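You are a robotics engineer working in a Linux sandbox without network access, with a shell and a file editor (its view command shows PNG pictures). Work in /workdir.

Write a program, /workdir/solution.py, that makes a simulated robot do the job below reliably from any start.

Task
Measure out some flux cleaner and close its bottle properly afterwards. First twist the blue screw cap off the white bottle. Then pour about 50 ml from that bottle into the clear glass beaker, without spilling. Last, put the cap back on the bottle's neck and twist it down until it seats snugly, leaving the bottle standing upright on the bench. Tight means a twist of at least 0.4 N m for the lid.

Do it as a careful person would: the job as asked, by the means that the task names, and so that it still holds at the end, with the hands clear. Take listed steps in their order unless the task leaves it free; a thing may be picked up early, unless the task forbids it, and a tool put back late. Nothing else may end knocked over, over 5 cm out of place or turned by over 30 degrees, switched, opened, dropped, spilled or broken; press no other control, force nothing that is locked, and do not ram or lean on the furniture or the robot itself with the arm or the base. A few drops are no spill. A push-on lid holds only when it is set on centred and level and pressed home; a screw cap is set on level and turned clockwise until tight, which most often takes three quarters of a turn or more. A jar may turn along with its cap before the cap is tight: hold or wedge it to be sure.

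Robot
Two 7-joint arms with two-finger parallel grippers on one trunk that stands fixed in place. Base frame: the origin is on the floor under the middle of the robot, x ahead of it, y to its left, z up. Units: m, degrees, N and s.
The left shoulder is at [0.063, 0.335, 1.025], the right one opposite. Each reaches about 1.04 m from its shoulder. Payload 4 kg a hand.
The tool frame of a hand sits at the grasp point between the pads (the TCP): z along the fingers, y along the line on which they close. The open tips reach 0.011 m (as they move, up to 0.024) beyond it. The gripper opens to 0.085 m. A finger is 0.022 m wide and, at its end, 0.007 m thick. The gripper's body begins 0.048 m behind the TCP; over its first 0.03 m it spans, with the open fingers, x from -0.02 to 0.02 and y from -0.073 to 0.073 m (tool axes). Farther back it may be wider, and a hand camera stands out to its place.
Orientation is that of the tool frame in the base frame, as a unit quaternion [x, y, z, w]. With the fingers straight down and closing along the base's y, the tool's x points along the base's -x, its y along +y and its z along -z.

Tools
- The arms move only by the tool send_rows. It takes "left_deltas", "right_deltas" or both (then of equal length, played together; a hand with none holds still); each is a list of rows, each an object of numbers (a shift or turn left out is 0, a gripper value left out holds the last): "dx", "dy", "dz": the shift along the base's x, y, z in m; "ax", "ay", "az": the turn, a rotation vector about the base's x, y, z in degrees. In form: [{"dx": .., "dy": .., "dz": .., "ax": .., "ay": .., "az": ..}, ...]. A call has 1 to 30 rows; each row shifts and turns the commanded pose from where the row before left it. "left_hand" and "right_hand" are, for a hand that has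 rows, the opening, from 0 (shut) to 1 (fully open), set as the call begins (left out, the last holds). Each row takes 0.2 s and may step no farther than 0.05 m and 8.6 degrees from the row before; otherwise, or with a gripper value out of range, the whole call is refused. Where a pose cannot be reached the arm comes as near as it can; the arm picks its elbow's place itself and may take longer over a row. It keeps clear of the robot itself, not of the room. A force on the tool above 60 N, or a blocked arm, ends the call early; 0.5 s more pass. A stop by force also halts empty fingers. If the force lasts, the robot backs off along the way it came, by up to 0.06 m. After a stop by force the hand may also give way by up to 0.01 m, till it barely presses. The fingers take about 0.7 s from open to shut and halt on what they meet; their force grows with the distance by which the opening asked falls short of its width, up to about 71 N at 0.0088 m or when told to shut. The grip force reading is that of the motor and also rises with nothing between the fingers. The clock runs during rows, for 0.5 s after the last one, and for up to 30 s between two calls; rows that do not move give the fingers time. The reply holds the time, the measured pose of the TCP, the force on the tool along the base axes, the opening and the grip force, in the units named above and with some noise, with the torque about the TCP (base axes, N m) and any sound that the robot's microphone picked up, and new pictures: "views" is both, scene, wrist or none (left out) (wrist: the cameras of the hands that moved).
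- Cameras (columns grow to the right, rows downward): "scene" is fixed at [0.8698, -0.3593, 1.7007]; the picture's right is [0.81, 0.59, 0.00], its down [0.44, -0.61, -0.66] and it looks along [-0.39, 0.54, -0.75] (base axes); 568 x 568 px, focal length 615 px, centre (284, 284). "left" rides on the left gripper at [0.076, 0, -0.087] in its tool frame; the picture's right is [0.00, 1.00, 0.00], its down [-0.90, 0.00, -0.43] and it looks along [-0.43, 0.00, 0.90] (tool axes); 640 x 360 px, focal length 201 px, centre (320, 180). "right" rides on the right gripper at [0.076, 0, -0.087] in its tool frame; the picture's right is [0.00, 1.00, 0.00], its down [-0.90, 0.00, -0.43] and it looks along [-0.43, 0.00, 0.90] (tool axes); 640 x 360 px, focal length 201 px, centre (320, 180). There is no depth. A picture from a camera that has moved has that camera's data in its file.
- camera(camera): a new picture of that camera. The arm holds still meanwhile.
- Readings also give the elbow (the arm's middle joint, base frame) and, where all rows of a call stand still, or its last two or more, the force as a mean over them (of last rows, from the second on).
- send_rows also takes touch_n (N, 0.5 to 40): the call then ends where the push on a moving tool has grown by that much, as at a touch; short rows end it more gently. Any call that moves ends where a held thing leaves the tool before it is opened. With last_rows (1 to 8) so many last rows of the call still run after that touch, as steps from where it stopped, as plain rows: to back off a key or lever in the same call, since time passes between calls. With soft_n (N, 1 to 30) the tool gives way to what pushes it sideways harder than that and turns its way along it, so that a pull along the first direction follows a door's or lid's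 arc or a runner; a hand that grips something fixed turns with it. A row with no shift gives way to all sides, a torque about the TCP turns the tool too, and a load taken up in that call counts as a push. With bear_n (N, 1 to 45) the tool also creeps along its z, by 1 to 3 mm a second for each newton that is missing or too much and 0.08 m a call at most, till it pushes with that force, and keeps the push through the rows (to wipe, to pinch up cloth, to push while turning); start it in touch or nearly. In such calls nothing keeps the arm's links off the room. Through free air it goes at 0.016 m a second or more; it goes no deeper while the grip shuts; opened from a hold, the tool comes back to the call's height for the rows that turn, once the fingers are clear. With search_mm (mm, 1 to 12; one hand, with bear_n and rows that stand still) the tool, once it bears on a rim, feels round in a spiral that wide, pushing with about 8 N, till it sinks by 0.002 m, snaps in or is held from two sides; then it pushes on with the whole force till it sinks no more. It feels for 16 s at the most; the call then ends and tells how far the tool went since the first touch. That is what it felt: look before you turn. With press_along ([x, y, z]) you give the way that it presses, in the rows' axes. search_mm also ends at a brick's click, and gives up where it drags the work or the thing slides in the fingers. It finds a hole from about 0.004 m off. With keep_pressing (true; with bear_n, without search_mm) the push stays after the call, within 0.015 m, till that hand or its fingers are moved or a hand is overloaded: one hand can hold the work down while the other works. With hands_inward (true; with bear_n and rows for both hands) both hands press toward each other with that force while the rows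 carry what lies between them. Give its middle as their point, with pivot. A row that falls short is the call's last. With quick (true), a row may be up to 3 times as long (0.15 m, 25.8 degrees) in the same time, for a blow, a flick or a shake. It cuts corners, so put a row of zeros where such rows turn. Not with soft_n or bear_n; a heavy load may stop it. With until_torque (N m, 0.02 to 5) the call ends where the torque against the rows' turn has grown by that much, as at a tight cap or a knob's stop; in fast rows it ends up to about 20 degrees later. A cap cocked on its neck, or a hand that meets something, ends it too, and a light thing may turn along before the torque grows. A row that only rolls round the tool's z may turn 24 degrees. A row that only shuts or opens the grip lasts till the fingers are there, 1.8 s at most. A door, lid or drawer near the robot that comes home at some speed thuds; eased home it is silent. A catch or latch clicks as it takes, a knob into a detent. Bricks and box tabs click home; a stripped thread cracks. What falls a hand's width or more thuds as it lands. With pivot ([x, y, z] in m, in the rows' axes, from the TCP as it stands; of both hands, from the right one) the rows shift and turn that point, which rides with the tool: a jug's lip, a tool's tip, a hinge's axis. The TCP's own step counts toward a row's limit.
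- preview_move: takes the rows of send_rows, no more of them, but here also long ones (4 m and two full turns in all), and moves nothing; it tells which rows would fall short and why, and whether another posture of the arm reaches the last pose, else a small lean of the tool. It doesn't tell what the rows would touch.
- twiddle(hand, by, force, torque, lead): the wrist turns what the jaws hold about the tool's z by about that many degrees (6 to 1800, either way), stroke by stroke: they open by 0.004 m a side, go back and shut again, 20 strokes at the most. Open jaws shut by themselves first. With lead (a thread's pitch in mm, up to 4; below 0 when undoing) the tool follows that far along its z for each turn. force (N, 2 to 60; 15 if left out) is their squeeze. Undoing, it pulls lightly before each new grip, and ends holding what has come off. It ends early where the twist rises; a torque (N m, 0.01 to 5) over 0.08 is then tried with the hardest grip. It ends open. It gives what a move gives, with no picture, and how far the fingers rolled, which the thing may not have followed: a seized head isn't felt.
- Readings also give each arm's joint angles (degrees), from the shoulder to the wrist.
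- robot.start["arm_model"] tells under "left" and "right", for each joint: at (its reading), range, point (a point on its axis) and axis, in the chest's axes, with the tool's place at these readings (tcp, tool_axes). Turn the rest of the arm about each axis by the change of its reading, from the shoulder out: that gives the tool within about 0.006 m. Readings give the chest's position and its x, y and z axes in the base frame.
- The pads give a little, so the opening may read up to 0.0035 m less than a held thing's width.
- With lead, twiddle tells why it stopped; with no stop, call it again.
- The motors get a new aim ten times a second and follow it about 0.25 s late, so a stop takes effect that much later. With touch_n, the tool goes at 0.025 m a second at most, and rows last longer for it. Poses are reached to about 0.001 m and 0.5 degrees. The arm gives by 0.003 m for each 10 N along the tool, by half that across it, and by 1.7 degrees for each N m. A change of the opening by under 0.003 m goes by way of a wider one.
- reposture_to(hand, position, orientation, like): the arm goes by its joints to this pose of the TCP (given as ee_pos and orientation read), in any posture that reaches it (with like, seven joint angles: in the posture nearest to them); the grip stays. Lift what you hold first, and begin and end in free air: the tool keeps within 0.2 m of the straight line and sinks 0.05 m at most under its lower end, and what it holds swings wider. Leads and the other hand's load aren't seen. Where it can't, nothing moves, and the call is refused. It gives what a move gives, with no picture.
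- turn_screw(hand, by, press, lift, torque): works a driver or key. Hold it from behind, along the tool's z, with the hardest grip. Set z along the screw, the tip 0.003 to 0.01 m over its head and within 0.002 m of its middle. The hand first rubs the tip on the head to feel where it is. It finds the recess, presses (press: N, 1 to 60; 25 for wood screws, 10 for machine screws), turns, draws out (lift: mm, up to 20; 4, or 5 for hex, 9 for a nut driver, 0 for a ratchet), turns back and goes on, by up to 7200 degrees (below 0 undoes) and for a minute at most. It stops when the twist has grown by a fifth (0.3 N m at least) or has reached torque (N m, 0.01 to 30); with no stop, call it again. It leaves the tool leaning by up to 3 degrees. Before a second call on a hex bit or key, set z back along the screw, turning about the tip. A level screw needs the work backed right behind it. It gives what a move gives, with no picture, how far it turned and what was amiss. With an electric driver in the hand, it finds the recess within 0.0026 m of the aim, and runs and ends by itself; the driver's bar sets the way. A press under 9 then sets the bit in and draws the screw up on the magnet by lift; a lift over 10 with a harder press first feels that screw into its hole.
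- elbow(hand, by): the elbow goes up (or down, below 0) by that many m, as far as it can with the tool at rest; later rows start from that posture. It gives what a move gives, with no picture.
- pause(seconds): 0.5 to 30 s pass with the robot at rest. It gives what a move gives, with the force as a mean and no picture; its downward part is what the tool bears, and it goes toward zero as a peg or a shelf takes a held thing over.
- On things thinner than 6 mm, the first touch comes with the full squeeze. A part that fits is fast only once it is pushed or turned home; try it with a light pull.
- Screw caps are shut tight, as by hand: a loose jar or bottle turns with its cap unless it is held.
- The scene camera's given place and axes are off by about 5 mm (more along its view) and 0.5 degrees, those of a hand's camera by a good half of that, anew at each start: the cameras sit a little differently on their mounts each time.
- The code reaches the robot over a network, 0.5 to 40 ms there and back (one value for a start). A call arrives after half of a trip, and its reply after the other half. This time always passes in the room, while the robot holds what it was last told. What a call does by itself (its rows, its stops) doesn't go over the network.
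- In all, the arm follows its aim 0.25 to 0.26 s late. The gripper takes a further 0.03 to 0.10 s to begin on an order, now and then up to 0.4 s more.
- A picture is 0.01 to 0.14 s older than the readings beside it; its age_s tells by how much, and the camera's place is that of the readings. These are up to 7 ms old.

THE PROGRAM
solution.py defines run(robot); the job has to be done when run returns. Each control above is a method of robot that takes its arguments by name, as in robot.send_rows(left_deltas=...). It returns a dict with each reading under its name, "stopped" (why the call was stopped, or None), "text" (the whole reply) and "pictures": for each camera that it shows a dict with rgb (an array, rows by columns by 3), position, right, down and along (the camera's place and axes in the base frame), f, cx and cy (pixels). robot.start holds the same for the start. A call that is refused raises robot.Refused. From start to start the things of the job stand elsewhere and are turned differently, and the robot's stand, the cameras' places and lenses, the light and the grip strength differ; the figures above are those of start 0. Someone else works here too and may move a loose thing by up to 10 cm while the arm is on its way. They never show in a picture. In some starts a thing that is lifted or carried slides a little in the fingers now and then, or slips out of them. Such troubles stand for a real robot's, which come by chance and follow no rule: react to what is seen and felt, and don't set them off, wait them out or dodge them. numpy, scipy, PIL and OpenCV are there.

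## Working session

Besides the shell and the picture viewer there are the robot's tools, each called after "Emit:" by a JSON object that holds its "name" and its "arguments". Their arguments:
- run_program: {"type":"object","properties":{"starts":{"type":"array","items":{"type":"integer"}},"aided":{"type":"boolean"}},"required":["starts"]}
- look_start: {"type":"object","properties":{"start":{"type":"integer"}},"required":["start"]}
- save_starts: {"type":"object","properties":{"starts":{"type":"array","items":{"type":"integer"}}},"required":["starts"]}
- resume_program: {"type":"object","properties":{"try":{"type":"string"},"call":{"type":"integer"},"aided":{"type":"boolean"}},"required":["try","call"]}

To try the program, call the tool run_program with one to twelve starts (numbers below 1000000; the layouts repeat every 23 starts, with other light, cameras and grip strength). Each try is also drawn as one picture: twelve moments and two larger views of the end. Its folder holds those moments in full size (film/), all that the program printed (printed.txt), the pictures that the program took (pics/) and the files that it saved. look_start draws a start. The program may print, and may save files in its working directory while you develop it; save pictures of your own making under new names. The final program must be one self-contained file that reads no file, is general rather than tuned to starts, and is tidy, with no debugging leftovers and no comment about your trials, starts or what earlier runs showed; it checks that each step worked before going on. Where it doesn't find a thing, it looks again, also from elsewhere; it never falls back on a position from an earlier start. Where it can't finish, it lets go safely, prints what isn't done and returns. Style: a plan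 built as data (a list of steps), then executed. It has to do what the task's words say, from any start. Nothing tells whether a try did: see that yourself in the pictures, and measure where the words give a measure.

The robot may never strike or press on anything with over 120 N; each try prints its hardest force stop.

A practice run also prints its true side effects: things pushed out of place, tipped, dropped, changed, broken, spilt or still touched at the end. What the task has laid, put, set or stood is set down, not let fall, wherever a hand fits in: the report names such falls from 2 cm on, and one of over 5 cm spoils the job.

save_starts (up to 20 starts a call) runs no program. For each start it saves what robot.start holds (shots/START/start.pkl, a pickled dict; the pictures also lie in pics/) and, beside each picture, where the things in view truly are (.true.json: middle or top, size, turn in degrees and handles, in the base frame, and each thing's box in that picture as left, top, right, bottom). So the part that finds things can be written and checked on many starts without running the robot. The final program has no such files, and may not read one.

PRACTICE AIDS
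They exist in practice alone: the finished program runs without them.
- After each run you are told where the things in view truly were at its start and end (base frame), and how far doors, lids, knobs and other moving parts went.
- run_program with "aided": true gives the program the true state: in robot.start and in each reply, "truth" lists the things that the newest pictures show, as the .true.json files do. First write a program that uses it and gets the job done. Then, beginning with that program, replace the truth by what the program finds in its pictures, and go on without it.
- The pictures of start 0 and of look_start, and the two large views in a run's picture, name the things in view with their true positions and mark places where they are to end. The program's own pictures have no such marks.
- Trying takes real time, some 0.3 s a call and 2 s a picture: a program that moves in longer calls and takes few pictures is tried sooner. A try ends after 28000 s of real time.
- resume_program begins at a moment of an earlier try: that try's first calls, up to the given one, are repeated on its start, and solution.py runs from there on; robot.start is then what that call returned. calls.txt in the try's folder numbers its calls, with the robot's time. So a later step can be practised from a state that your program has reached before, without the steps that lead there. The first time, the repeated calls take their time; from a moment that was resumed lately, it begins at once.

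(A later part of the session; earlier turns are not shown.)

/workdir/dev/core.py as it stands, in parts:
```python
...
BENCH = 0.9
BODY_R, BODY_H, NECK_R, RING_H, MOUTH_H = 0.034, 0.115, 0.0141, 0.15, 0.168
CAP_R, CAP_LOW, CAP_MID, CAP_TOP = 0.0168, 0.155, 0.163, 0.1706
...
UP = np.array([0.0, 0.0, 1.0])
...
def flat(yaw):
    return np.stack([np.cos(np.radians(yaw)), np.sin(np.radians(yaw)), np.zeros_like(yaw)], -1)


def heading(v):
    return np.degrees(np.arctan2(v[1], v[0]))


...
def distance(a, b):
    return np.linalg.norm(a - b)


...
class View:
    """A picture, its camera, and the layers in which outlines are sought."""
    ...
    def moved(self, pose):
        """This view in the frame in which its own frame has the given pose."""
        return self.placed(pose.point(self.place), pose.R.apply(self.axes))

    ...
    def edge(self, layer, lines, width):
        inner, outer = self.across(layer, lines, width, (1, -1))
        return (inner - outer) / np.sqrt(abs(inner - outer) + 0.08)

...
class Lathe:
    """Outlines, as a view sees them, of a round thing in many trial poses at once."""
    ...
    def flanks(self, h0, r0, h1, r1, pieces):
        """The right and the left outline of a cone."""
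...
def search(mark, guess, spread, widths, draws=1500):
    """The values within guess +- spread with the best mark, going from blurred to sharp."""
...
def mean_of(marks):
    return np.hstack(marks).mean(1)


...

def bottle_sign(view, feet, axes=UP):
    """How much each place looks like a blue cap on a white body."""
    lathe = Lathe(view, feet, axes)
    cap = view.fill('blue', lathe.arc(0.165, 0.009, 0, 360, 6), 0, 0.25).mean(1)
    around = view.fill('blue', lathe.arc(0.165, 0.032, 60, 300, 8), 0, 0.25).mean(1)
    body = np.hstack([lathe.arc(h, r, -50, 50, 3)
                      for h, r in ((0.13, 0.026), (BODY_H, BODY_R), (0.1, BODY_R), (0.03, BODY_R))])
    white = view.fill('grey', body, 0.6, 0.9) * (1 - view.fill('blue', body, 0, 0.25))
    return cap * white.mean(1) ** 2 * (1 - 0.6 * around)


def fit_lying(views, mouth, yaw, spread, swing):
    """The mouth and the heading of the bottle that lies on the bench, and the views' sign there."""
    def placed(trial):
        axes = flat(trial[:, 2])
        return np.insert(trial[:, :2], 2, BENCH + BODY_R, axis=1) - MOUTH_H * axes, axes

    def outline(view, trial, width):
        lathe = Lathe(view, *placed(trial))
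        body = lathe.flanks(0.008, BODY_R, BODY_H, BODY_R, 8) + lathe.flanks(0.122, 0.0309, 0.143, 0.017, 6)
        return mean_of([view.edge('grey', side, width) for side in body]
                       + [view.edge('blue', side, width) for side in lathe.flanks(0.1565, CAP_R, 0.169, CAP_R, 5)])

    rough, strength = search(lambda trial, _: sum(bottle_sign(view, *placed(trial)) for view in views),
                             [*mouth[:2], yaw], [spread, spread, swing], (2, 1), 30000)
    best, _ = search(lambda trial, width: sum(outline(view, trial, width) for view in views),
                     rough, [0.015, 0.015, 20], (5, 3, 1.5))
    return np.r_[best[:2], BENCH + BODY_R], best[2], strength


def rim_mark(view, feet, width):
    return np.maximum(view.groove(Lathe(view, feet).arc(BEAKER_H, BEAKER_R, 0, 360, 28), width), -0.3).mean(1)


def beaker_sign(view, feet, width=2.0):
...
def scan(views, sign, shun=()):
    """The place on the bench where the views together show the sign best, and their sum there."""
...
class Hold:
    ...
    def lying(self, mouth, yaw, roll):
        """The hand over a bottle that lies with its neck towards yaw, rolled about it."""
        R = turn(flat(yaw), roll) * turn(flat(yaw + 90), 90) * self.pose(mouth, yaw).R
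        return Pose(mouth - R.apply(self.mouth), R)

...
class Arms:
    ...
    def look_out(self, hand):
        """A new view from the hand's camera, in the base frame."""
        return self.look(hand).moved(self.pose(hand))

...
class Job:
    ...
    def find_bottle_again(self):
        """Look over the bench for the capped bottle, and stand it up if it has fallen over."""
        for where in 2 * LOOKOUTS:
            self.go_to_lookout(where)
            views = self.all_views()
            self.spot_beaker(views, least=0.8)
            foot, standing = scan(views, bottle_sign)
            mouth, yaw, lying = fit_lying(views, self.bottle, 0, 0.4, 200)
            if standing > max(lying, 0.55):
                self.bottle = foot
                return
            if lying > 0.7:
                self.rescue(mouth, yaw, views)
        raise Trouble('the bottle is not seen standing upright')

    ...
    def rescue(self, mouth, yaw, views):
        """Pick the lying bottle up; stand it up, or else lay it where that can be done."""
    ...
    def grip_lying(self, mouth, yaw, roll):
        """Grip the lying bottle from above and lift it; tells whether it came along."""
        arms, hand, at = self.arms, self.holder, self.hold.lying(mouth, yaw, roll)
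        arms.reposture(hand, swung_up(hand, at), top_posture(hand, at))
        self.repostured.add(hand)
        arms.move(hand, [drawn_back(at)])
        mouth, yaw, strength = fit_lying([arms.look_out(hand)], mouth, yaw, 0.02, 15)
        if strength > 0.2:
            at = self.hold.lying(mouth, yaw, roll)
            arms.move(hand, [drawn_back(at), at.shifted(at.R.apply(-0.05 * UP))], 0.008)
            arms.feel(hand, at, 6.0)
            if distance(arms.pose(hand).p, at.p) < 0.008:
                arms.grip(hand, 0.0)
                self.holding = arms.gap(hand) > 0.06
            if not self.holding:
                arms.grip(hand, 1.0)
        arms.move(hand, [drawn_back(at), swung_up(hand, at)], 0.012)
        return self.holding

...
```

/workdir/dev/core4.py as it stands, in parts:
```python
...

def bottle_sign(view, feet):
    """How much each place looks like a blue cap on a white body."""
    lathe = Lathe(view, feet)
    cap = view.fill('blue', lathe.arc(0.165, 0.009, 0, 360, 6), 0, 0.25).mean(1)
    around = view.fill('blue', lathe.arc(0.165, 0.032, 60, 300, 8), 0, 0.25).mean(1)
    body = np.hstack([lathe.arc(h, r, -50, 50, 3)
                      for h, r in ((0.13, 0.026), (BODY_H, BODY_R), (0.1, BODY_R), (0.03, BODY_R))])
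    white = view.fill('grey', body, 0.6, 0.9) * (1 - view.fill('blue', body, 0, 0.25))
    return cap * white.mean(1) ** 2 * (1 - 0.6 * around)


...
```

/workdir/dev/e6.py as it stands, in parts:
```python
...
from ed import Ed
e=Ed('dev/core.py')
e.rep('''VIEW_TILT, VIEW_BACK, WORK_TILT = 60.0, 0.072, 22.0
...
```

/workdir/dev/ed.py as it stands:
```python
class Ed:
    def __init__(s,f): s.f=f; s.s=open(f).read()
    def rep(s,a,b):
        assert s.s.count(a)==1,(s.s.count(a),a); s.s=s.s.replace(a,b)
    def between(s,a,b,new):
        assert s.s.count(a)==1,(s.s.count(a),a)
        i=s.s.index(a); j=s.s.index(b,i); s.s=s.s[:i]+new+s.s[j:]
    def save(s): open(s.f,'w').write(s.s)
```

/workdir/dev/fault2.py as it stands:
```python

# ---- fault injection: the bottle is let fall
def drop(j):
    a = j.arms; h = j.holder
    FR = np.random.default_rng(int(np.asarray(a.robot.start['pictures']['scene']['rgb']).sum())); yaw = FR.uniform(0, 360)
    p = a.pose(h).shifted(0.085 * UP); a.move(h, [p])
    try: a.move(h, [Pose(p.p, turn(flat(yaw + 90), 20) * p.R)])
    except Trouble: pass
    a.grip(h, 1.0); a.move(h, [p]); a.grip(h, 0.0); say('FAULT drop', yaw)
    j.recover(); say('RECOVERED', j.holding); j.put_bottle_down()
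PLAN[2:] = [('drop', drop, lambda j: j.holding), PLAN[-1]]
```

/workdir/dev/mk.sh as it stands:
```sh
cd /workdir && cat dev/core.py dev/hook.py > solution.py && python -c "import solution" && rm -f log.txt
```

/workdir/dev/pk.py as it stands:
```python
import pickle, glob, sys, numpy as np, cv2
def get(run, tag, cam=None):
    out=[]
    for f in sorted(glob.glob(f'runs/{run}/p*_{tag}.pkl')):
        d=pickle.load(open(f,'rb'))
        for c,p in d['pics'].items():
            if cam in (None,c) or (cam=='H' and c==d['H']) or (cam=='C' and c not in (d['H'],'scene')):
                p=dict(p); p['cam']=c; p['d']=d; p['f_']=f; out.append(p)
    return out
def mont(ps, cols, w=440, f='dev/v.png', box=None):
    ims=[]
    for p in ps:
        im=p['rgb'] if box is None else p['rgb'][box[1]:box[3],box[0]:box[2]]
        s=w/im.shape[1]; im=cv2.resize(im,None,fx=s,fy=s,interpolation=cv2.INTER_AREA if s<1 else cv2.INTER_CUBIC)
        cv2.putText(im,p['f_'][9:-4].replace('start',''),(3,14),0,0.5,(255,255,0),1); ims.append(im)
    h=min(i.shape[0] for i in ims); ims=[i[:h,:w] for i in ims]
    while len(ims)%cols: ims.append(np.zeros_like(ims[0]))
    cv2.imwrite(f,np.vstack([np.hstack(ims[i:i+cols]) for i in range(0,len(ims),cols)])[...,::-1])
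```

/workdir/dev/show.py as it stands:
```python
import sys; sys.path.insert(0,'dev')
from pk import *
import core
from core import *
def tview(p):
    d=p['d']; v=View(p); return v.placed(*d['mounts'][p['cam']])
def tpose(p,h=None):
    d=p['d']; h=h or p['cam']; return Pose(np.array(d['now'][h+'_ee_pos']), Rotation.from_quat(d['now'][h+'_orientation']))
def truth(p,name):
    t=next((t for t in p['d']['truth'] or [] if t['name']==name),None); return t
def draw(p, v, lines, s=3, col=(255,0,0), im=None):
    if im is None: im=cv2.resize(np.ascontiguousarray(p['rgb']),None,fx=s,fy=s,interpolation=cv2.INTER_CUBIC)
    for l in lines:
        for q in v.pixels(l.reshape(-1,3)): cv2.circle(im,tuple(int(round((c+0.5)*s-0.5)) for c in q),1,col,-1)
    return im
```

Emit:
{"name": "run_program", "arguments": {"starts": [1,2,5,7,9,13], "aided": true}}

```text
start 1: the program ran to its end; ended at 420 s after 158 calls; force stops 0; side effects: wash tipped; picture: runs/022_start1/film.png
truly, at the start (base frame, m): flux cleaner bottle middle [0.724, -0.019, 0.984], turned 13.0 degrees; lab beaker middle [0.928, -0.022, 0.947], turned -125.0 degrees; lot card middle [0.56, 0.27, 0.9], turned -93.0 degrees; lid middle [0.724, -0.019, 1.063], turned 13.0 degrees
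truly, at the end (base frame, m): flux cleaner bottle middle [0.844, 0.036, 0.934], turned -70.0 degrees; lab beaker middle [0.928, -0.022, 0.947], turned -125.0 degrees; lot card middle [0.56, 0.27, 0.9], turned -93.0 degrees; lot card middle [0.56, 0.43, 0.9], turned -88.0 degrees; ink pad middle [0.79, 0.3, 0.908], turned -90.0 degrees; rubber stamp middle [0.76, 0.43, 0.939], turned -90.0 degrees; marker pen middle [0.57, -0.5, 0.909], turned -70.0 degrees
truly, parts that move: parts scale tare button slides from 0 (shut) to 2 (open) mm: -0 at the start, -0 to -0 on the way, -0 at the end; flux cleaner spray bottle trigger turns from 0 (shut) to 20 (open) degrees: -0 at the start, -0 to -0 on the way, -0 at the end
Not done: drop (the bottle is not seen standing upright).

start 2: the program ran to its end; ended at 428 s after 176 calls; force stops 0; side effects: wash tipped; wash/cap was dropped, not set down; wash was dropped, not set down; picture: runs/022_start2/film.png
truly, at the start (base frame, m): flux cleaner bottle middle [0.763, 0.131, 0.984], turned -114.0 degrees; lab beaker middle [0.779, -0.07, 0.947], turned -132.0 degrees
truly, at the end (base frame, m): flux cleaner bottle middle [0.886, 0.174, 0.933], turned -58.0 degrees; lab beaker middle [0.779, -0.07, 0.947], turned -132.0 degrees; lot card middle [0.71, 0.43, 0.9], turned -88.0 degrees; lot card middle [0.71, 0.27, 0.9], turned -93.0 degrees; parts scale tare button middle [0.674, 0.615, 0.919], slid to -0.0 (shut 0.0, open 0.002); rubber stamp middle [0.91, 0.43, 0.939], turned -90.0 degrees; ink pad middle [0.945, 0.319, 0.908], turned -101.0 degrees
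truly, parts that move: flux cleaner spray bottle trigger turns from 0 (shut) to 20 (open) degrees: -0 at the start, -0 to -0 on the way, -0 at the end; left side bench drawer slides from 0 (shut) to 415 (open) mm: 0 at the start, 0 to 0 on the way, 0 at the end; parts scale tare button slides from 0 (shut) to 2 (open) mm: -0 at the start, -0 to -0 on the way, -0 at the end
Not done: drop (the bottle is not seen standing upright).

start 5: the program ran to its end; ended at 104 s after 73 calls; force stops 0; side effects: none; picture: runs/022_start5/film.png
truly, at the start (base frame, m): flux cleaner bottle middle [0.651, 0.014, 0.984], turned 74.0 degrees; lab beaker middle [0.837, -0.073, 0.947], turned -96.0 degrees; lid middle [0.651, 0.014, 1.063], turned 74.0 degrees; marker pen middle [0.57, -0.3, 0.909], turned -70.0 degrees; steel parts dish middle [0.61, -0.118, 0.921], turned -90.0 degrees
truly, at the end (base frame, m): flux cleaner bottle middle [0.669, 0.018, 0.984], turned 72.0 degrees; lab beaker middle [0.837, -0.073, 0.947], turned -96.0 degrees; lid middle [0.669, 0.018, 1.063], turned 72.0 degrees; steel parts dish middle [0.61, -0.118, 0.921], turned -90.0 degrees; marker pen middle [0.57, -0.3, 0.909], turned -70.0 degrees; lot card middle [0.56, 0.47, 0.9], turned -93.0 degrees; flux cleaner spray bottle middle [0.91, 0.261, 1.012], turned -90.0 degrees; flux cleaner spray bottle trigger middle [0.91, 0.292, 1.08], turned to -0.0 degrees (shut 0.0, open 20.0)
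truly, parts that move: flux cleaner spray bottle trigger turns from 0 (shut) to 20 (open) degrees: -0 at the start, -0 to -0 on the way, -0 at the end
Done: about 0 ml poured, cap tight, bottle standing.

start 7: the program ran to its end; ended at 329 s after 150 calls; force stops 0; side effects: wash tipped; picture: runs/022_start7/film.png
truly, at the start (base frame, m): flux cleaner bottle middle [0.731, 0.2, 0.984], turned 114.0 degrees; lab beaker middle [0.909, 0.193, 0.947], turned -92.0 degrees; lid middle [0.731, 0.2, 1.063], turned 114.0 degrees
truly, at the end (base frame, m): flux cleaner bottle middle [0.628, 0.223, 0.934], turned 77.0 degrees; lab beaker middle [0.834, 0.222, 0.947], turned -91.0 degrees; lid middle [0.55, 0.242, 0.934], turned 77.0 degrees; lot card middle [0.71, 0.37, 0.9], turned -93.0 degrees; marker pen middle [0.72, -0.4, 0.909], turned -70.0 degrees
truly, parts that move: flux cleaner spray bottle trigger turns from 0 (shut) to 20 (open) degrees: -0 at the start, -0 to -0 on the way, -0 at the end; left side bench drawer slides from 0 (shut) to 415 (open) mm: 0 at the start, 0 to 0 on the way, 0 at the end; parts scale tare button slides from 0 (shut) to 2 (open) mm: -0 at the start, -0 to -0 on the way, -0 at the end
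Not done: drop (the fallen bottle is out of reach).

start 9: the program ran to its end; ended at 414 s after 152 calls; force stops 0; side effects: wash tipped; picture: runs/022_start9/film.png
truly, at the start (base frame, m): flux cleaner bottle middle [0.84, 0.088, 0.984], turned 135.0 degrees; lab beaker middle [0.957, -0.022, 0.947], turned -124.0 degrees; lot card middle [0.56, 0.37, 0.9], turned -93.0 degrees; marker pen middle [0.57, -0.4, 0.909], turned -70.0 degrees
truly, at the end (base frame, m): flux cleaner bottle middle [0.947, 0.106, 0.934], turned 93.0 degrees; lab beaker middle [0.957, -0.022, 0.947], turned -124.0 degrees; lot card middle [0.56, 0.37, 0.9], turned -93.0 degrees; lot card middle [0.56, 0.53, 0.9], turned -88.0 degrees; marker pen middle [0.57, -0.4, 0.909], turned -70.0 degrees; ink pad middle [0.79, 0.4, 0.908], turned -90.0 degrees; rubber stamp middle [0.76, 0.53, 0.939], turned -90.0 degrees
truly, parts that move: flux cleaner spray bottle trigger turns from 0 (shut) to 20 (open) degrees: -0 at the start, -0 to -0 on the way, -0 at the end
Not done: drop (the bottle is not seen standing upright).

start 13: the program ran to its end; ended at 230 s after 103 calls; force stops 0; side effects: wash tipped; picture: runs/022_start13/film.png
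truly, at the start (base frame, m): flux cleaner bottle middle [0.781, 0.057, 0.984], turned -114.0 degrees; lab beaker middle [0.951, -0.126, 0.947], turned 151.0 degrees
truly, at the end (base frame, m): flux cleaner bottle middle [0.302, 0.299, 0.034], turned 34.0 degrees; lab beaker middle [0.951, -0.126, 0.947], turned 151.0 degrees; lot card middle [0.76, 0.53, 0.9], turned -88.0 degrees; rubber stamp middle [0.96, 0.53, 0.939], turned -90.0 degrees; lot card middle [0.76, 0.37, 0.9], turned -93.0 degrees; ink pad middle [0.99, 0.4, 0.908], turned -90.0 degrees; parts scale middle [0.81, 0.77, 0.909], turned -90.0 degrees; flux cleaner spray bottle trigger middle [1.11, 0.33, 1.08], turned to -0.0 degrees (shut 0.0, open 20.0); sponge middle [1.15, 0.55, 0.916]; flux cleaner spray bottle middle [1.11, 0.299, 1.012], turned -90.0 degrees; nail brush middle [1.15, 0.75, 0.917], turned 0.0 degrees
truly, parts that move: flux cleaner spray bottle trigger turns from 0 (shut) to 20 (open) degrees: -0 at the start, -0 to -0 on the way, -0 at the end; left side bench drawer slides from 0 (shut) to 415 (open) mm: 0 at the start, 0 to 0 on the way, 0 at the end; parts scale tare button slides from 0 (shut) to 2 (open) mm: -0 at the start, -0 to -0 on the way, -0 at the end
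Not done: drop (the left hand fell short of its pose).
```

```bash
cd /workdir && for k in 1 2 7 9 13; do echo "== $k"; awk '/FAULT/{f=1} f' runs/022_start$k/log.txt | grep -vE "scan |raise_elbow| carry " | cut -c1-210 | head -14; done
```

```text
== 1
FAULT drop 258.4437812096065
    41 fit_standing err [-81.32 -41.25] q 0.06
    44 reposture right like [ 33.   8.  -2.  69.   0. 104. 145.] got [35.3, -15.5, 18.8, 93.5, 31.8, 65.7, 140.2]
    51 fit_lying mouth [740.27 254.93] yaw 62.2 strength 1.55 q 0.29 err [-142.91  144.63] yaw err 43.1 z 0.934
    53 reposture left like [ 12.  30.   0.  70.   0.  30. -72.] got [-14.4, 7.0, -16.3, 79.5, -21.3, 60.6, -53.4]
    56 fit_lying mouth [734.79 270.81] yaw 52.3 strength 0.69 q 0.06 err [-160.64  168.39] yaw err 33.1 z 0.934
59 113.3 rescue/grip_lying send_rows  flux IN HAND [-36.  219.9  76.3] tilt 90;  
    61 grip_lying False left lean -10 roll -16 [-21.4, 7.4, -20.2, 79.5, -22.5, 64.7, -40.7]
    62 reposture left like [ 31.   8.  -5.  68.   1. 104. 144.] got [36.2, -15.5, 19.6, 93.3, 31.9, 66.0, 140.4]
    70 fit_lying mouth [731.23 266.81] yaw 78.7 strength 1.42 q 0.23 err [-129.26  148.45] yaw err 59.6 z 0.934
    73 reposture left like [ 12.  30.   0.  70.   0.  30. -89.] got [-19.6, 11.6, -29.2, 71.2, -7.3, 66.6, -82.2]
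    76 fit_lying mouth [735.88 270.61] yaw 52.5 strength 0.73 q 0.07 err [-159.29  168.  ] yaw err 33.3 z 0.934
79 174.6 rescue/grip_lying send_rows  flux IN HAND [-42.2 226.7  43.7] tilt 90;  
    82 grip_lying False left lean -10 roll -8 [-26.1, 13.2, -35.5, 69.7, -6.8, 73.0, -55.4]
== 2
FAULT drop 243.82921202936345
    45 fit_standing err [-114.31   -4.02] q 0.07
    48 reposture right like [ 32.   7.  -3.  69.   0. 104. 145.] got [37.8, -15.9, 20.5, 93.5, 32.5, 66.1, 140.0]
    55 fit_lying mouth [857.21 277.35] yaw 36.8 strength 1.67 q 0.38 err [-95.04  52.02] yaw err 7.3 z 0.934
    57 reposture left like [  8.  30.   0.  70.   0.  30. -44.] got [-20.1, 17.0, -22.0, 64.6, -18.9, 61.6, -28.3]
    61 fit_lying mouth [881.34 299.78] yaw 34.9 strength 0.74 q 0.10 err [-72.57  76.75] yaw err 5.4 z 0.934
64 116.7 rescue/grip_lying send_rows  flux IN HAND [ 1.9 97.3 46.2] tilt 90;  
    68 grip_lying False left lean 0 roll -24 [7.9, 20.2, 26.0, 57.7, -40.6, 72.9, -15.1]
    69 reposture left like [ 39.  -3.  12.  80.   1. 103. 153.] got [35.0, -15.4, 18.6, 93.4, 31.7, 65.6, 140.7]
    77 fit_lying mouth [866.05 282.32] yaw 28.8 strength 1.45 q 0.39 err [-92.6   66.91] yaw err -0.7 z 0.934
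    79 plan_laying [0.77 0.11 0.94] yaw -105
    80 reposture left like [  8.  30.   0.  70.   0.  30. -39.] got [9.9, 10.9, 2.1, 69.6, 0.3, 60.2, -37.6]
    84 fit_lying mouth [879.38 290.17] yaw 39.9 strength 0.81 q 0.11 err [-70.02  61.24] yaw err 10.5 z 0.934
88 178.7 rescue/grip_lying send_rows  flux IN HAND [33.2 91.5 27.5] tilt 90;  
== 7
FAULT drop 302.1103893485155
    63 fit_standing err [119.07 -43.83] q 0.02
    64 reposture left like [116. -18.  79.  77.  18. 106. 147.] got [71.1, -22.1, 36.8, 93.8, 48.4, 76.6, 126.8]
    71 fit_lying mouth [858.23 408.61] yaw -2.4 strength 1.45 q 0.26 err [146.3  189.18] yaw err -168.8 z 0.934
    72 plan_laying [0.74 0.39 0.94] yaw -75
    73 reposture left like [-6. 30.  0. 70.  0. 30.  9.] got [-14.2, 9.7, -6.7, 71.8, -1.8, 61.6, 11.2]
    76 fit_lying mouth [874.3  429.32] yaw -28.9 strength 0.70 q 0.11 err [172.76 246.92] yaw err 164.8 z 0.934
80 134.9 rescue/grip_lying send_rows  flux IN HAND [ -7.2 299.5   3.1] tilt 90;  
    84 grip_lying False left lean 12 roll 0 [-24.9, 18.5, -11.8, 55.4, -5.9, 72.8, 45.5]
    85 reposture left like [116. -18.  79.  77.  18. 106. 147.] got [70.1, -21.9, 36.6, 93.7, 47.6, 76.0, 127.7]
    92 fit_lying mouth [886.02 386.23] yaw 43.0 strength 1.32 q 0.20 err [196.63 105.89] yaw err -123.3 z 0.934
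    93 plan_laying [0.78 0.12 0.94] yaw 75
    94 reposture left like [  2.  30.   0.  70.   0.  30. -48.] got [-7.1, 12.0, -7.6, 69.9, -3.4, 53.8, -42.8]
    97 fit_lying mouth [883.55 365.89] yaw 68.6 strength 0.74 q 0.12 err [224.87  64.69] yaw err -97.7 z 0.934
== 9
FAULT drop 330.2322228394777
    39 fit_standing err [-67.48   0.79] q 0.05
    41 reposture right like [ 31.   4.  -0.  73.   0. 103. 148.] got [35.2, -15.4, 18.8, 93.2, 31.6, 65.9, 140.8]
    48 fit_lying mouth [741.34 346.8 ] yaw 64.8 strength 1.46 q 0.28 err [-241.42  164.79] yaw err 61.9 z 0.934
    50 reposture left like [  5.  30.   0.  70.   0.  30. -69.] got [-6.5, 7.3, -9.2, 75.2, -3.0, 65.4, -66.0]
    53 fit_lying mouth [737.99 366.68] yaw 52.9 strength 0.79 q 0.09 err [-259.67  193.67] yaw err 50.0 z 0.934
56 108.6 rescue/grip_lying send_rows  flux IN HAND [-11.5 319.7  49.4] tilt 90;  
    58 grip_lying False left lean 0 roll -8 [-15.3, 5.7, -14.5, 78.4, -5.2, 64.8, -50.1]
    59 reposture left like [ 26.   6.  -9.  71.   1. 103. 145.] got [36.8, -15.6, 19.7, 93.5, 32.5, 65.9, 139.6]
    67 fit_lying mouth [745.75 362.8 ] yaw 86.6 strength 1.49 q 0.29 err [-206.19  172.94] yaw err 83.7 z 0.934
    69 reposture left like [  3.  30.   0.  70.   0.  30. -87.] got [-19.0, 6.8, -14.9, 79.4, -16.5, 55.9, -73.6]
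    72 fit_lying mouth [737.7  360.69] yaw 73.2 strength 0.63 q 0.10 err [-233.62  174.29] yaw err 70.3 z 0.934
75 167.0 rescue/grip_lying send_rows  flux IN HAND [-97.4 263.9  97.9] tilt 90;  
    77 grip_lying False left lean -10 roll -16 [-26.4, 6.3, -19.7, 81.0, -20.9, 59.3, -56.2]
== 13
FAULT drop 79.47457233555686
    42 fit_standing err [ 438.91 -202.24] q 0.02
    44 reposture right like [ 31.   3.  -0.  74.   0. 103. 149.] got [37.6, -15.8, 20.2, 93.6, 32.7, 66.0, 139.7]
    50 fit_lying mouth [928.39 400.68] yaw 22.7 strength 1.75 q 0.20 err [548.87  69.33] yaw err 47.0 z 0.034
    52 plan_laying [0.78 0.19 0.94] yaw -105
    53 reposture left like [ -2.  30.   0.  70.   0.  30. -25.] got [-13.2, 11.4, -15.7, 74.3, 10.1, 43.8, -29.3]
    56 fit_lying mouth [929.69 427.18] yaw 13.2 strength 0.61 q 0.11 err [545.91 108.96] yaw err 37.6 z 0.034
59 112.8 rescue/grip_lying send_rows  flux IN HAND [-858.5 -142.7  587.9] tilt 90;  
    62 grip_lying False left lean 25 roll -8 [-28.9, 12.4, -26.3, 73.7, 1.4, 44.2, -8.9]
    63 reposture left like [ 29.   0.   0.  77.   0. 103. 151.] got [36.3, -15.6, 19.4, 93.5, 32.3, 65.9, 140.0]
    72 fit_lying mouth [924.55 352.7 ] yaw 58.5 strength 1.78 q 0.38 err [578.61 -17.89] yaw err 82.8 z 0.034
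    74 plan_laying [0.78 0.18 0.94] yaw -105
    75 reposture left like [  5.  30.   0.  70.   0.  30. -69.] got [7.8, 16.0, 4.5, 64.7, -2.3, 47.6, -64.4]
    79 fit_lying mouth [930.92 355.33] yaw 62.0 strength 0.49 q 0.08 err [589.53 -17.87] yaw err 86.4 z 0.034
```

```bash
cd /workdir && python - <<'E'
import sys; sys.path.insert(0,'dev')
from pk import *
ps=[]
for k in (1,2,7,9,13):
    q=get(f'022_start{k}','find_bottle_again-all_views')[:3]
    q[0]['rgb']=cv2.resize(q[0]['rgb'][100:420],(640,360)); ps+=q
mont(ps,3,430)
E
```

```text
(no output)
```

View /workdir/dev/v.png

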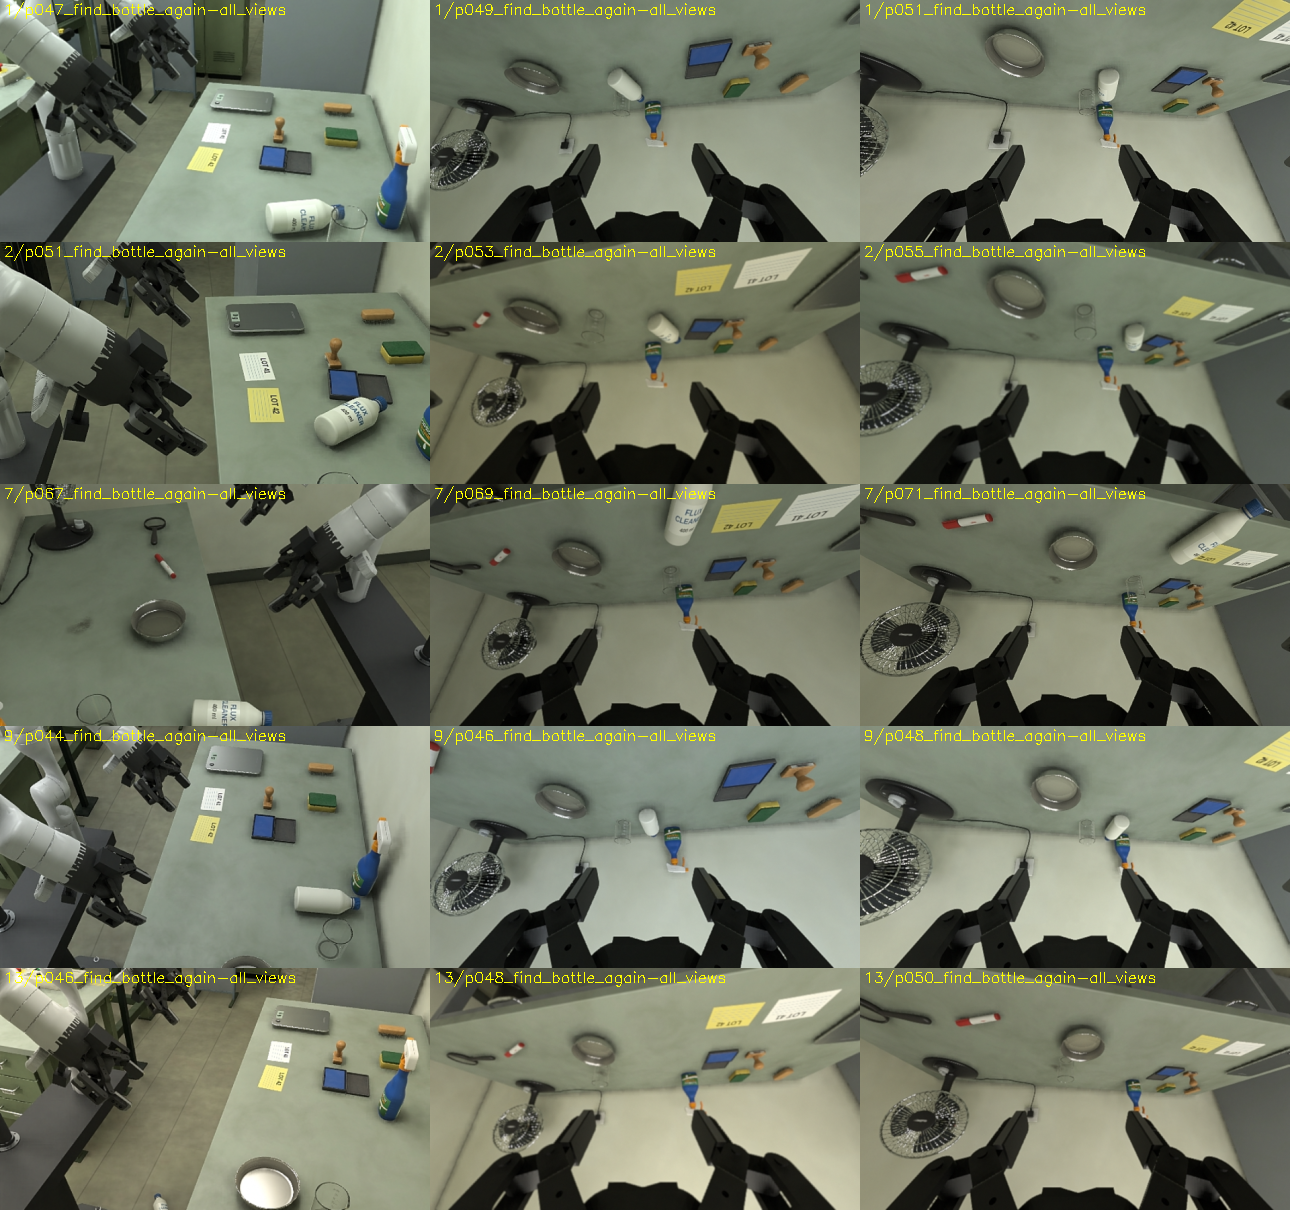

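```bash
cd /workdir && grep -nE "beaker|lab |FAULT" runs/022_start7/log.txt | head -12 | cut -c1-200; cat > dev/t41.py <<'E'
import sys,time; sys.path.insert(0,'dev')
from show import *
def sets(run):
    ps=get(run,'find_bottle_again-all_views')
    for i in range(0,len(ps)-2,3):
        tri=ps[i:i+3]; views=[View(tri[0])]+[tview(p).moved(tpose(p)) for p in tri[1:]]
        c=next((truth(p,'flux cleaner bottle') for p in tri if truth(p,'flux cleaner bottle')),None)
        l=next((truth(p,'lid') for p in tri if truth(p,'lid')),None)
        yield views,tri,c,l
if __name__=='__main__':
  for run in sys.argv[2:]:
    for views,tri,c,l in list(sets(run))[:int(sys.argv[1])]:
        t=time.process_time(); m,y,s=fit_lying(views,tri[0]['d']['bottle'],0,0.4,200); t=time.process_time()-t
        cc=np.array(c['centre']) if c else np.full(3,np.nan); ty=heading(np.array(l['centre'])-cc) if l else np.nan
        print(run,f"z {cc[2]:.3f} err {((m-0.084*flat(y)-cc)[:2]*1000).round(0)} yaw {y:.0f} true {ty:.0f} lying {s:.2f} standing {scan(views,bottle_sign)[1]:.2f} t {t:.1f}",flush=True)
E
cat > dev/e7.py <<'E'
import sys; sys.path.insert(0,'dev')
from ed import Ed
e=Ed('dev/core.py')
e.between('def fit_lying(','def rim_mark(','''def fit_lying(views, mouth, yaw, spread, swing):
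    """The mouth and the heading of the bottle that lies on the bench, and the mark of that fit."""
    def outline(view, feet, axes, width):
        lathe = Lathe(view, feet, axes)
        right, left = (view.edge('grey', side, width).mean(1)
                       for side in lathe.flanks(0.008, BODY_R, BODY_H, BODY_R, 8))
        shoulder = mean_of([view.edge('grey', side, width) for side in lathe.flanks(0.122, 0.0309, 0.143, 0.017, 3)])
        cap = mean_of([view.edge('blue', side, width) for side in lathe.flanks(0.1565, CAP_R, 0.169, CAP_R, 2)])
        return 0.5 * np.minimum(right, left) + 0.25 * shoulder + 0.25 * cap

    def mark(trial, width):
        axes = flat(trial[:, 2])
        feet = np.insert(trial[:, :2], 2, BENCH + BODY_R, axis=1) - MOUTH_H / 2 * axes
        return np.mean([outline(view, feet, axes, width) for view in views], 0)

    middle = mouth - MOUTH_H / 2 * flat(yaw)
    (x, y, yaw), _ = search(mark, [*middle[:2], yaw], [spread, spread, swing], (8, 5), 30000)
    fits = [search(mark, [x, y, yaw + about], [0.03, 0.03, 20], (5, 3, 2)) for about in (0, 180)]
    (x, y, yaw), quality = max(fits, key=lambda fit: fit[1])
    return np.array([x, y, BENCH + BODY_R]) + MOUTH_H / 2 * flat(yaw), yaw, quality


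''')
e.save()
E
python dev/e7.py && python dev/t41.py 3 022_start1 022_start2 022_start7 022_start9 022_start13 022_start5
```

```text
4:    10 scan beaker_sign [909. 202.] err [0. 9.] strength 0.91
9:    19 scan beaker_sign [909. 202.] err [0. 9.] strength 1.38
19:    43 scan beaker_sign [909. 202.] err [0. 9.] strength 1.21
26:FAULT drop 302.1103893485155
29:    71 scan beaker_sign [909. 202.] err [0. 9.] strength 1.13
38:    92 scan beaker_sign [909. 202.] err [0. 9.] strength 1.40
44:98 186.3 rescue/grip_lying send_rows  lab  MOVED [-74.  29.   1.];  
48:    110 scan beaker_sign [834. 229.] err [0. 7.] strength 1.29
57:    131 scan beaker_sign [834. 232.] err [ 0. 10.] strength 1.04
66:    149 scan beaker_sign [834. 232.] err [ 0. 10.] strength 1.28
022_start1 z 0.934 err [2. 2.] yaw 380 true nan lying 0.35 standing 0.91 t 1.2
022_start1 z 0.934 err [7. 0.] yaw 17 true nan lying 0.37 standing 0.86 t 1.2
022_start1 z 0.934 err [7. 2.] yaw 19 true nan lying 0.44 standing 1.08 t 1.2
022_start2 z 0.934 err [-4. -2.] yaw 31 true nan lying 0.47 standing 0.98 t 1.2
022_start2 z 0.934 err [-4. -3.] yaw 31 true nan lying 0.43 standing 0.82 t 1.0
022_start2 z 0.933 err [-4. -2.] yaw 33 true nan lying 0.48 standing 1.42 t 0.8
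022_start7 z 0.934 err [4. 4.] yaw -195 true 166 lying 0.42 standing 0.90 t 1.1
022_start7 z 0.934 err [3. 4.] yaw -195 true 166 lying 0.27 standing 0.75 t 1.1
022_start7 z 0.934 err [4. 4.] yaw -193 true 166 lying 0.47 standing 0.86 t 1.2
022_start9 z 0.934 err [ 4. -3.] yaw 360 true nan lying 0.36 standing 0.90 t 1.0
022_start9 z 0.934 err [ 6. -2.] yaw 4 true nan lying 0.40 standing 0.94 t 0.9
022_start9 z 0.934 err [ 6. -3.] yaw 362 true nan lying 0.36 standing 0.88 t 1.1
022_start13 z 0.034 err [436. 185.] yaw 308 true nan lying 0.17 standing 1.19 t 1.0
022_start13 z 0.034 err [453. 188.] yaw 238 true nan lying 0.09 standing 1.22 t 0.8
022_start13 z 0.034 err [437. 188.] yaw 308 true nan lying 0.19 standing 1.55 t 1.1
```

```bash
cd /workdir && cat > dev/e8.py <<'E'
import sys; sys.path.insert(0,'dev')
from ed import Ed
e=Ed('dev/core.py')
e.between('def fit_lying(','def rim_mark(','''def outline_mark(views, feet, axes, width):
    """How well the capped bottle's outline fits in the views, whichever way it points."""
    def mark(view):
        lathe = Lathe(view, feet, axes)
        body, shoulder, cap = ([view.edge(layer, side, width).mean(1) for side in lathe.flanks(*cone)]
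                               for layer, cone in (('grey', (0.008, BODY_R, BODY_H, BODY_R, 8)),
                                                   ('grey', (0.122, 0.0309, 0.143, 0.017, 3)),
                                                   ('blue', (0.1565, CAP_R, 0.169, CAP_R, 2))))
        return np.minimum(*body) / 2 + sum(shoulder + cap) / 8
    return sum(map(mark, views)) / len(views)


def fit_lying(views, mouth, yaw, spread, swing):
    """The mouth and the heading of the bottle that lies on the bench, and the mark of that fit."""
    def mark(trial, width):
        axes = flat(trial[:, 2])
        middles = np.insert(trial[:, :2], 2, BENCH + BODY_R, axis=1)
        return outline_mark(views, middles - MOUTH_H / 2 * axes, axes, width)
    middle = mouth - MOUTH_H / 2 * flat(yaw)
    (x, y, yaw), _ = search(mark, [*middle[:2], yaw], [spread, spread, swing], (8, 5), 30000)
    fits = [search(mark, [x, y, yaw + about], [0.03, 0.03, 20], (5, 3, 2)) for about in (0, 180)]
    (x, y, yaw), quality = max(fits, key=lambda fit: fit[1])
    return np.array([x, y, BENCH + BODY_R]) + MOUTH_H / 2 * flat(yaw), yaw, quality


''')
e.rep('''def bottle_sign(view, feet, axes=UP):
    """How much each place looks like a blue cap on a white body."""
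    lathe = Lathe(view, feet, axes)
''','''def bottle_sign(view, feet):
    """How much each place looks like a blue cap on a white body."""
    lathe = Lathe(view, feet)
''')
e.rep('''            foot, standing = scan(views, bottle_sign)
''','''            foot, standing = search(lambda feet, width: outline_mark(views, feet, UP, width),
                                    scan(views, bottle_sign)[0], [0.02, 0.02, 0], (5, 3, 2))
''')
e.rep("if standing > max(lying, 0.55):","if standing > max(lying, 0.2):")
e.rep("if lying > 0.7:","if lying > 0.22:")
e.rep('''        mouth, yaw, strength = fit_lying([arms.look_out(hand)], mouth, yaw, 0.02, 15)
        if strength > 0.2:
''','''        seen, seen_yaw, quality = fit_lying([arms.look_out(hand)], mouth, yaw, 0.02, 15)
        if quality > 0.3 and distance(seen, mouth) < 0.04:
            mouth, yaw = seen, seen_yaw
''')
e.rep('''            mouth, yaw = seen, seen_yaw
            at = self.hold.lying(mouth, yaw, roll)
''','''            at = self.hold.lying(seen, seen_yaw, roll)
''')
e.save()
E
python dev/e8.py && cat > dev/t42.py <<'E'
import sys,time,os; sys.path.insert(0,'dev')
from t41 import *
def ev(views,b):
    foot, st = search(lambda feet, width: outline_mark(views, feet, UP, width), scan(views, bottle_sign)[0], [0.02, 0.02, 0], (5, 3, 2))
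    return st, fit_lying(views,b,0,0.4,200)[2]
for run in ['022_start1','022_start2','022_start7','022_start9','022_start13']:
    print(run,' '.join('%.2f/%.2f'%ev(v,tri[0]['d']['bottle']) for v,tri,c,l in list(sets(run))[:3]),flush=True)
out=[]
for run in sorted(os.listdir('runs')):
    if run[:3] not in('014','015','016','019','021'): continue
    ps=get(run,'start','scene')+get(run,'survey')[:2]
    if len(ps)<3: continue
    views=[View(ps[0])]+[tview(p).moved(tpose(p)) for p in ps[1:]]
    out.append(run[9:]+':%.2f/%.2f'%ev(views,np.array([0.8,0.1,0.9])))
print(' '.join(out))
E
python dev/t42.py
```

```text
022_start1 0.03/0.35 0.04/0.37 0.11/0.44
022_start2 0.05/0.47 0.02/0.43 0.05/0.48
022_start7 0.04/0.42 0.05/0.27 0.04/0.47
022_start9 0.08/0.36 0.04/0.40 0.06/0.36
022_start13 0.10/0.17 0.10/0.09 0.08/0.19
0:0.23/0.17 10:0.32/0.10 5:0.37/0.08 7:0.30/0.15 8:0.32/0.11 9:0.24/0.15 10:0.32/0.11 11:0.29/0.21 12:0.23/0.12 13:0.22/0.19 14:0.22/0.16 15:0.27/0.10 16:0.23/0.13 17:0.26/0.16 16:0.23/0.13 18:0.28/0.17 19:0.26/0.15 20:0.30/0.18 21:0.28/0.13 22:0.27/0.12 25:0.35/0.13 31:0.27/0.11 33:0.23/0.18 39:0.28/0.21
```

```bash
cd /workdir && cat > dev/e9.py <<'E'
import sys; sys.path.insert(0,'dev')
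from ed import Ed
e=Ed('dev/core.py')
e.rep('''            if standing > max(lying, 0.2):
                self.bottle = foot
                return
            if lying > 0.22:
                self.rescue(mouth, yaw, views)
''','''            if lying > max(standing, 0.24):
                self.rescue(mouth, yaw, views)
            elif standing > 0.16:
                self.bottle = foot
                return
''')
e.save()
E
python dev/e9.py && sh dev/mk.sh && cat dev/fault2.py >> solution.py
```

```text
(no output)
```

Emit:
{"name": "run_program", "arguments": {"starts": [1,2,7,12,14,15], "aided": true}}

```text
start 1: the program ran to its end; ended at 298 s after 127 calls; force stops 0; side effects: none; picture: runs/023_start1/film.png
truly, at the start (base frame, m): flux cleaner bottle middle [0.724, -0.019, 0.984], turned 13.0 degrees; lab beaker middle [0.928, -0.022, 0.947], turned -125.0 degrees; lot card middle [0.56, 0.27, 0.9], turned -93.0 degrees; lid middle [0.724, -0.019, 1.063], turned 13.0 degrees
truly, at the end (base frame, m): flux cleaner bottle middle [0.722, -0.019, 0.984], turned 37.0 degrees; lab beaker middle [0.928, -0.022, 0.947], turned -125.0 degrees; lid middle [0.722, -0.019, 1.063], turned 37.0 degrees; steel parts dish middle [0.737, -0.27, 0.921], turned -90.0 degrees; lot card middle [0.56, 0.43, 0.9], turned -88.0 degrees; lot card middle [0.56, 0.27, 0.9], turned -93.0 degrees; ink pad middle [0.79, 0.3, 0.908], turned -90.0 degrees; flux cleaner spray bottle trigger middle [1.037, 0.141, 1.08], turned to -0.0 degrees (shut 0.0, open 20.0); flux cleaner spray bottle middle [1.037, 0.11, 1.012], turned -90.0 degrees
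truly, parts that move: parts scale tare button slides from 0 (shut) to 2 (open) mm: -0 at the start, -0 to -0 on the way, -0 at the end; flux cleaner spray bottle trigger turns from 0 (shut) to 20 (open) degrees: -0 at the start, -0 to -0 on the way, -0 at the end
Not done: drop (it found no way there; nothing moved).

start 2: the program ran to its end; ended at 276 s after 139 calls; force stops 0; side effects: none; picture: runs/023_start2/film.png
truly, at the start (base frame, m): flux cleaner bottle middle [0.763, 0.131, 0.984], turned -114.0 degrees; lab beaker middle [0.779, -0.07, 0.947], turned -132.0 degrees
truly, at the end (base frame, m): flux cleaner bottle middle [0.764, 0.132, 0.984], turned -94.0 degrees; lab beaker middle [0.779, -0.07, 0.947], turned -132.0 degrees; lid middle [0.764, 0.132, 1.063], turned -94.0 degrees; lot card middle [0.71, 0.27, 0.9], turned -93.0 degrees; flux cleaner spray bottle trigger middle [1.031, 0.141, 1.08], turned to -0.0 degrees (shut 0.0, open 20.0); ink pad middle [0.94, 0.3, 0.908], turned -90.0 degrees; lot card middle [0.71, 0.43, 0.9], turned -88.0 degrees; flux cleaner spray bottle middle [1.031, 0.11, 1.012], turned -90.0 degrees; rubber stamp middle [0.91, 0.43, 0.939], turned -90.0 degrees
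truly, parts that move: flux cleaner spray bottle trigger turns from 0 (shut) to 20 (open) degrees: -0 at the start, -0 to -0 on the way, -0 at the end; left side bench drawer slides from 0 (shut) to 415 (open) mm: 0 at the start, 0 to 0 on the way, 0 at the end; parts scale tare button slides from 0 (shut) to 2 (open) mm: -0 at the start, -0 to -0 on the way, -0 at the end
Not done: drop (it found no way there; nothing moved).

start 7: the program ran to its end; ended at 145 s after 75 calls; force stops 0; side effects: none; picture: runs/023_start7/film.png
truly, at the start (base frame, m): flux cleaner bottle middle [0.731, 0.2, 0.984], turned 114.0 degrees; lab beaker middle [0.909, 0.193, 0.947], turned -92.0 degrees; lid middle [0.731, 0.2, 1.063], turned 114.0 degrees
truly, at the end (base frame, m): flux cleaner bottle middle [0.731, 0.199, 0.984], turned 21.0 degrees; lab beaker middle [0.909, 0.193, 0.947], turned -92.0 degrees; lid middle [0.731, 0.199, 1.063], turned 21.0 degrees; lot card middle [0.71, 0.37, 0.9], turned -93.0 degrees; ink pad middle [0.94, 0.4, 0.908], turned -90.0 degrees; flux cleaner spray bottle trigger middle [1.06, 0.295, 1.08], turned to -0.0 degrees (shut 0.0, open 20.0); steel parts dish middle [0.76, -0.116, 0.921], turned -90.0 degrees; flux cleaner spray bottle middle [1.06, 0.264, 1.012], turned -90.0 degrees; rubber stamp middle [0.91, 0.53, 0.939], turned -90.0 degrees; marker pen middle [0.72, -0.4, 0.909], turned -70.0 degrees
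truly, parts that move: flux cleaner spray bottle trigger turns from 0 (shut) to 20 (open) degrees: -0 at the start, -0 to -0 on the way, -0 at the end; left side bench drawer slides from 0 (shut) to 415 (open) mm: 0 at the start, 0 to 0 on the way, 0 at the end
Not done: drop (it found no way there; nothing moved).

start 12: the program ran to its end; ended at 143 s after 91 calls; force stops 0; side effects: wash tipped; picture: runs/023_start12/film.png
truly, at the start (base frame, m): flux cleaner bottle middle [0.701, 0.189, 0.984], turned 29.0 degrees; lab beaker middle [0.843, 0.031, 0.947], turned -68.0 degrees; lid middle [0.701, 0.189, 1.063], turned 29.0 degrees
truly, at the end (base frame, m): lab beaker middle [0.843, 0.031, 0.947], turned -68.0 degrees
truly, parts that move: left side bench drawer slides from 0 (shut) to 415 (open) mm: 0 at the start, 0 to 0 on the way, 0 at the end; flux cleaner spray bottle trigger turns from 0 (shut) to 20 (open) degrees: -0 at the start, -0 to -0 on the way, -0 at the end
Not done: drop (the bottle is not seen standing upright).

start 14: the program ran to its end; ended at 105 s after 78 calls; force stops 0; side effects: none; picture: runs/023_start14/film.png
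truly, at the start (base frame, m): flux cleaner bottle middle [0.772, 0.113, 0.984], turned 98.0 degrees; lab beaker middle [0.928, 0.052, 0.947], turned 89.0 degrees
truly, at the end (base frame, m): flux cleaner bottle middle [0.791, 0.12, 0.984], turned 98.0 degrees; lab beaker middle [0.928, 0.052, 0.947], turned 89.0 degrees; lid middle [0.791, 0.12, 1.063], turned 98.0 degrees; steel parts dish middle [0.76, -0.061, 0.921], turned -90.0 degrees; lot card middle [0.71, 0.37, 0.9], turned -93.0 degrees; flux cleaner spray bottle middle [1.06, 0.319, 1.012], turned -90.0 degrees; flux cleaner spray bottle trigger middle [1.06, 0.35, 1.08], turned to -0.0 degrees (shut 0.0, open 20.0); ink pad middle [0.94, 0.4, 0.908], turned -90.0 degrees
truly, parts that move: flux cleaner spray bottle trigger turns from 0 (shut) to 20 (open) degrees: -0 at the start, -0 to -0 on the way, -0 at the end; left side bench drawer slides from 0 (shut) to 415 (open) mm: 0 at the start, 0 to 0 on the way, 0 at the end
Done: about 0 ml poured, cap tight, bottle standing.

start 15: the program ran to its end; ended at 132 s after 99 calls; force stops 0; side effects: none; picture: runs/023_start15/film.png
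truly, at the start (base frame, m): flux cleaner bottle middle [0.645, 0.147, 0.984], turned 61.0 degrees; lab beaker middle [0.801, 0.002, 0.947], turned 154.0 degrees; lid middle [0.645, 0.147, 1.063], turned 61.0 degrees
truly, at the end (base frame, m): flux cleaner bottle middle [0.666, 0.159, 0.984], turned 59.0 degrees; lab beaker middle [0.801, 0.002, 0.947], turned 154.0 degrees; lid middle [0.666, 0.159, 1.063], turned 59.0 degrees; lot card middle [0.71, 0.32, 0.9], turned -93.0 degrees; lot card middle [0.71, 0.48, 0.9], turned -88.0 degrees
truly, parts that move: left side bench drawer slides from 0 (shut) to 415 (open) mm: 0 at the start, 0 to 0 on the way, 0 at the end
Done: about 0 ml poured, cap tight, bottle standing.
```

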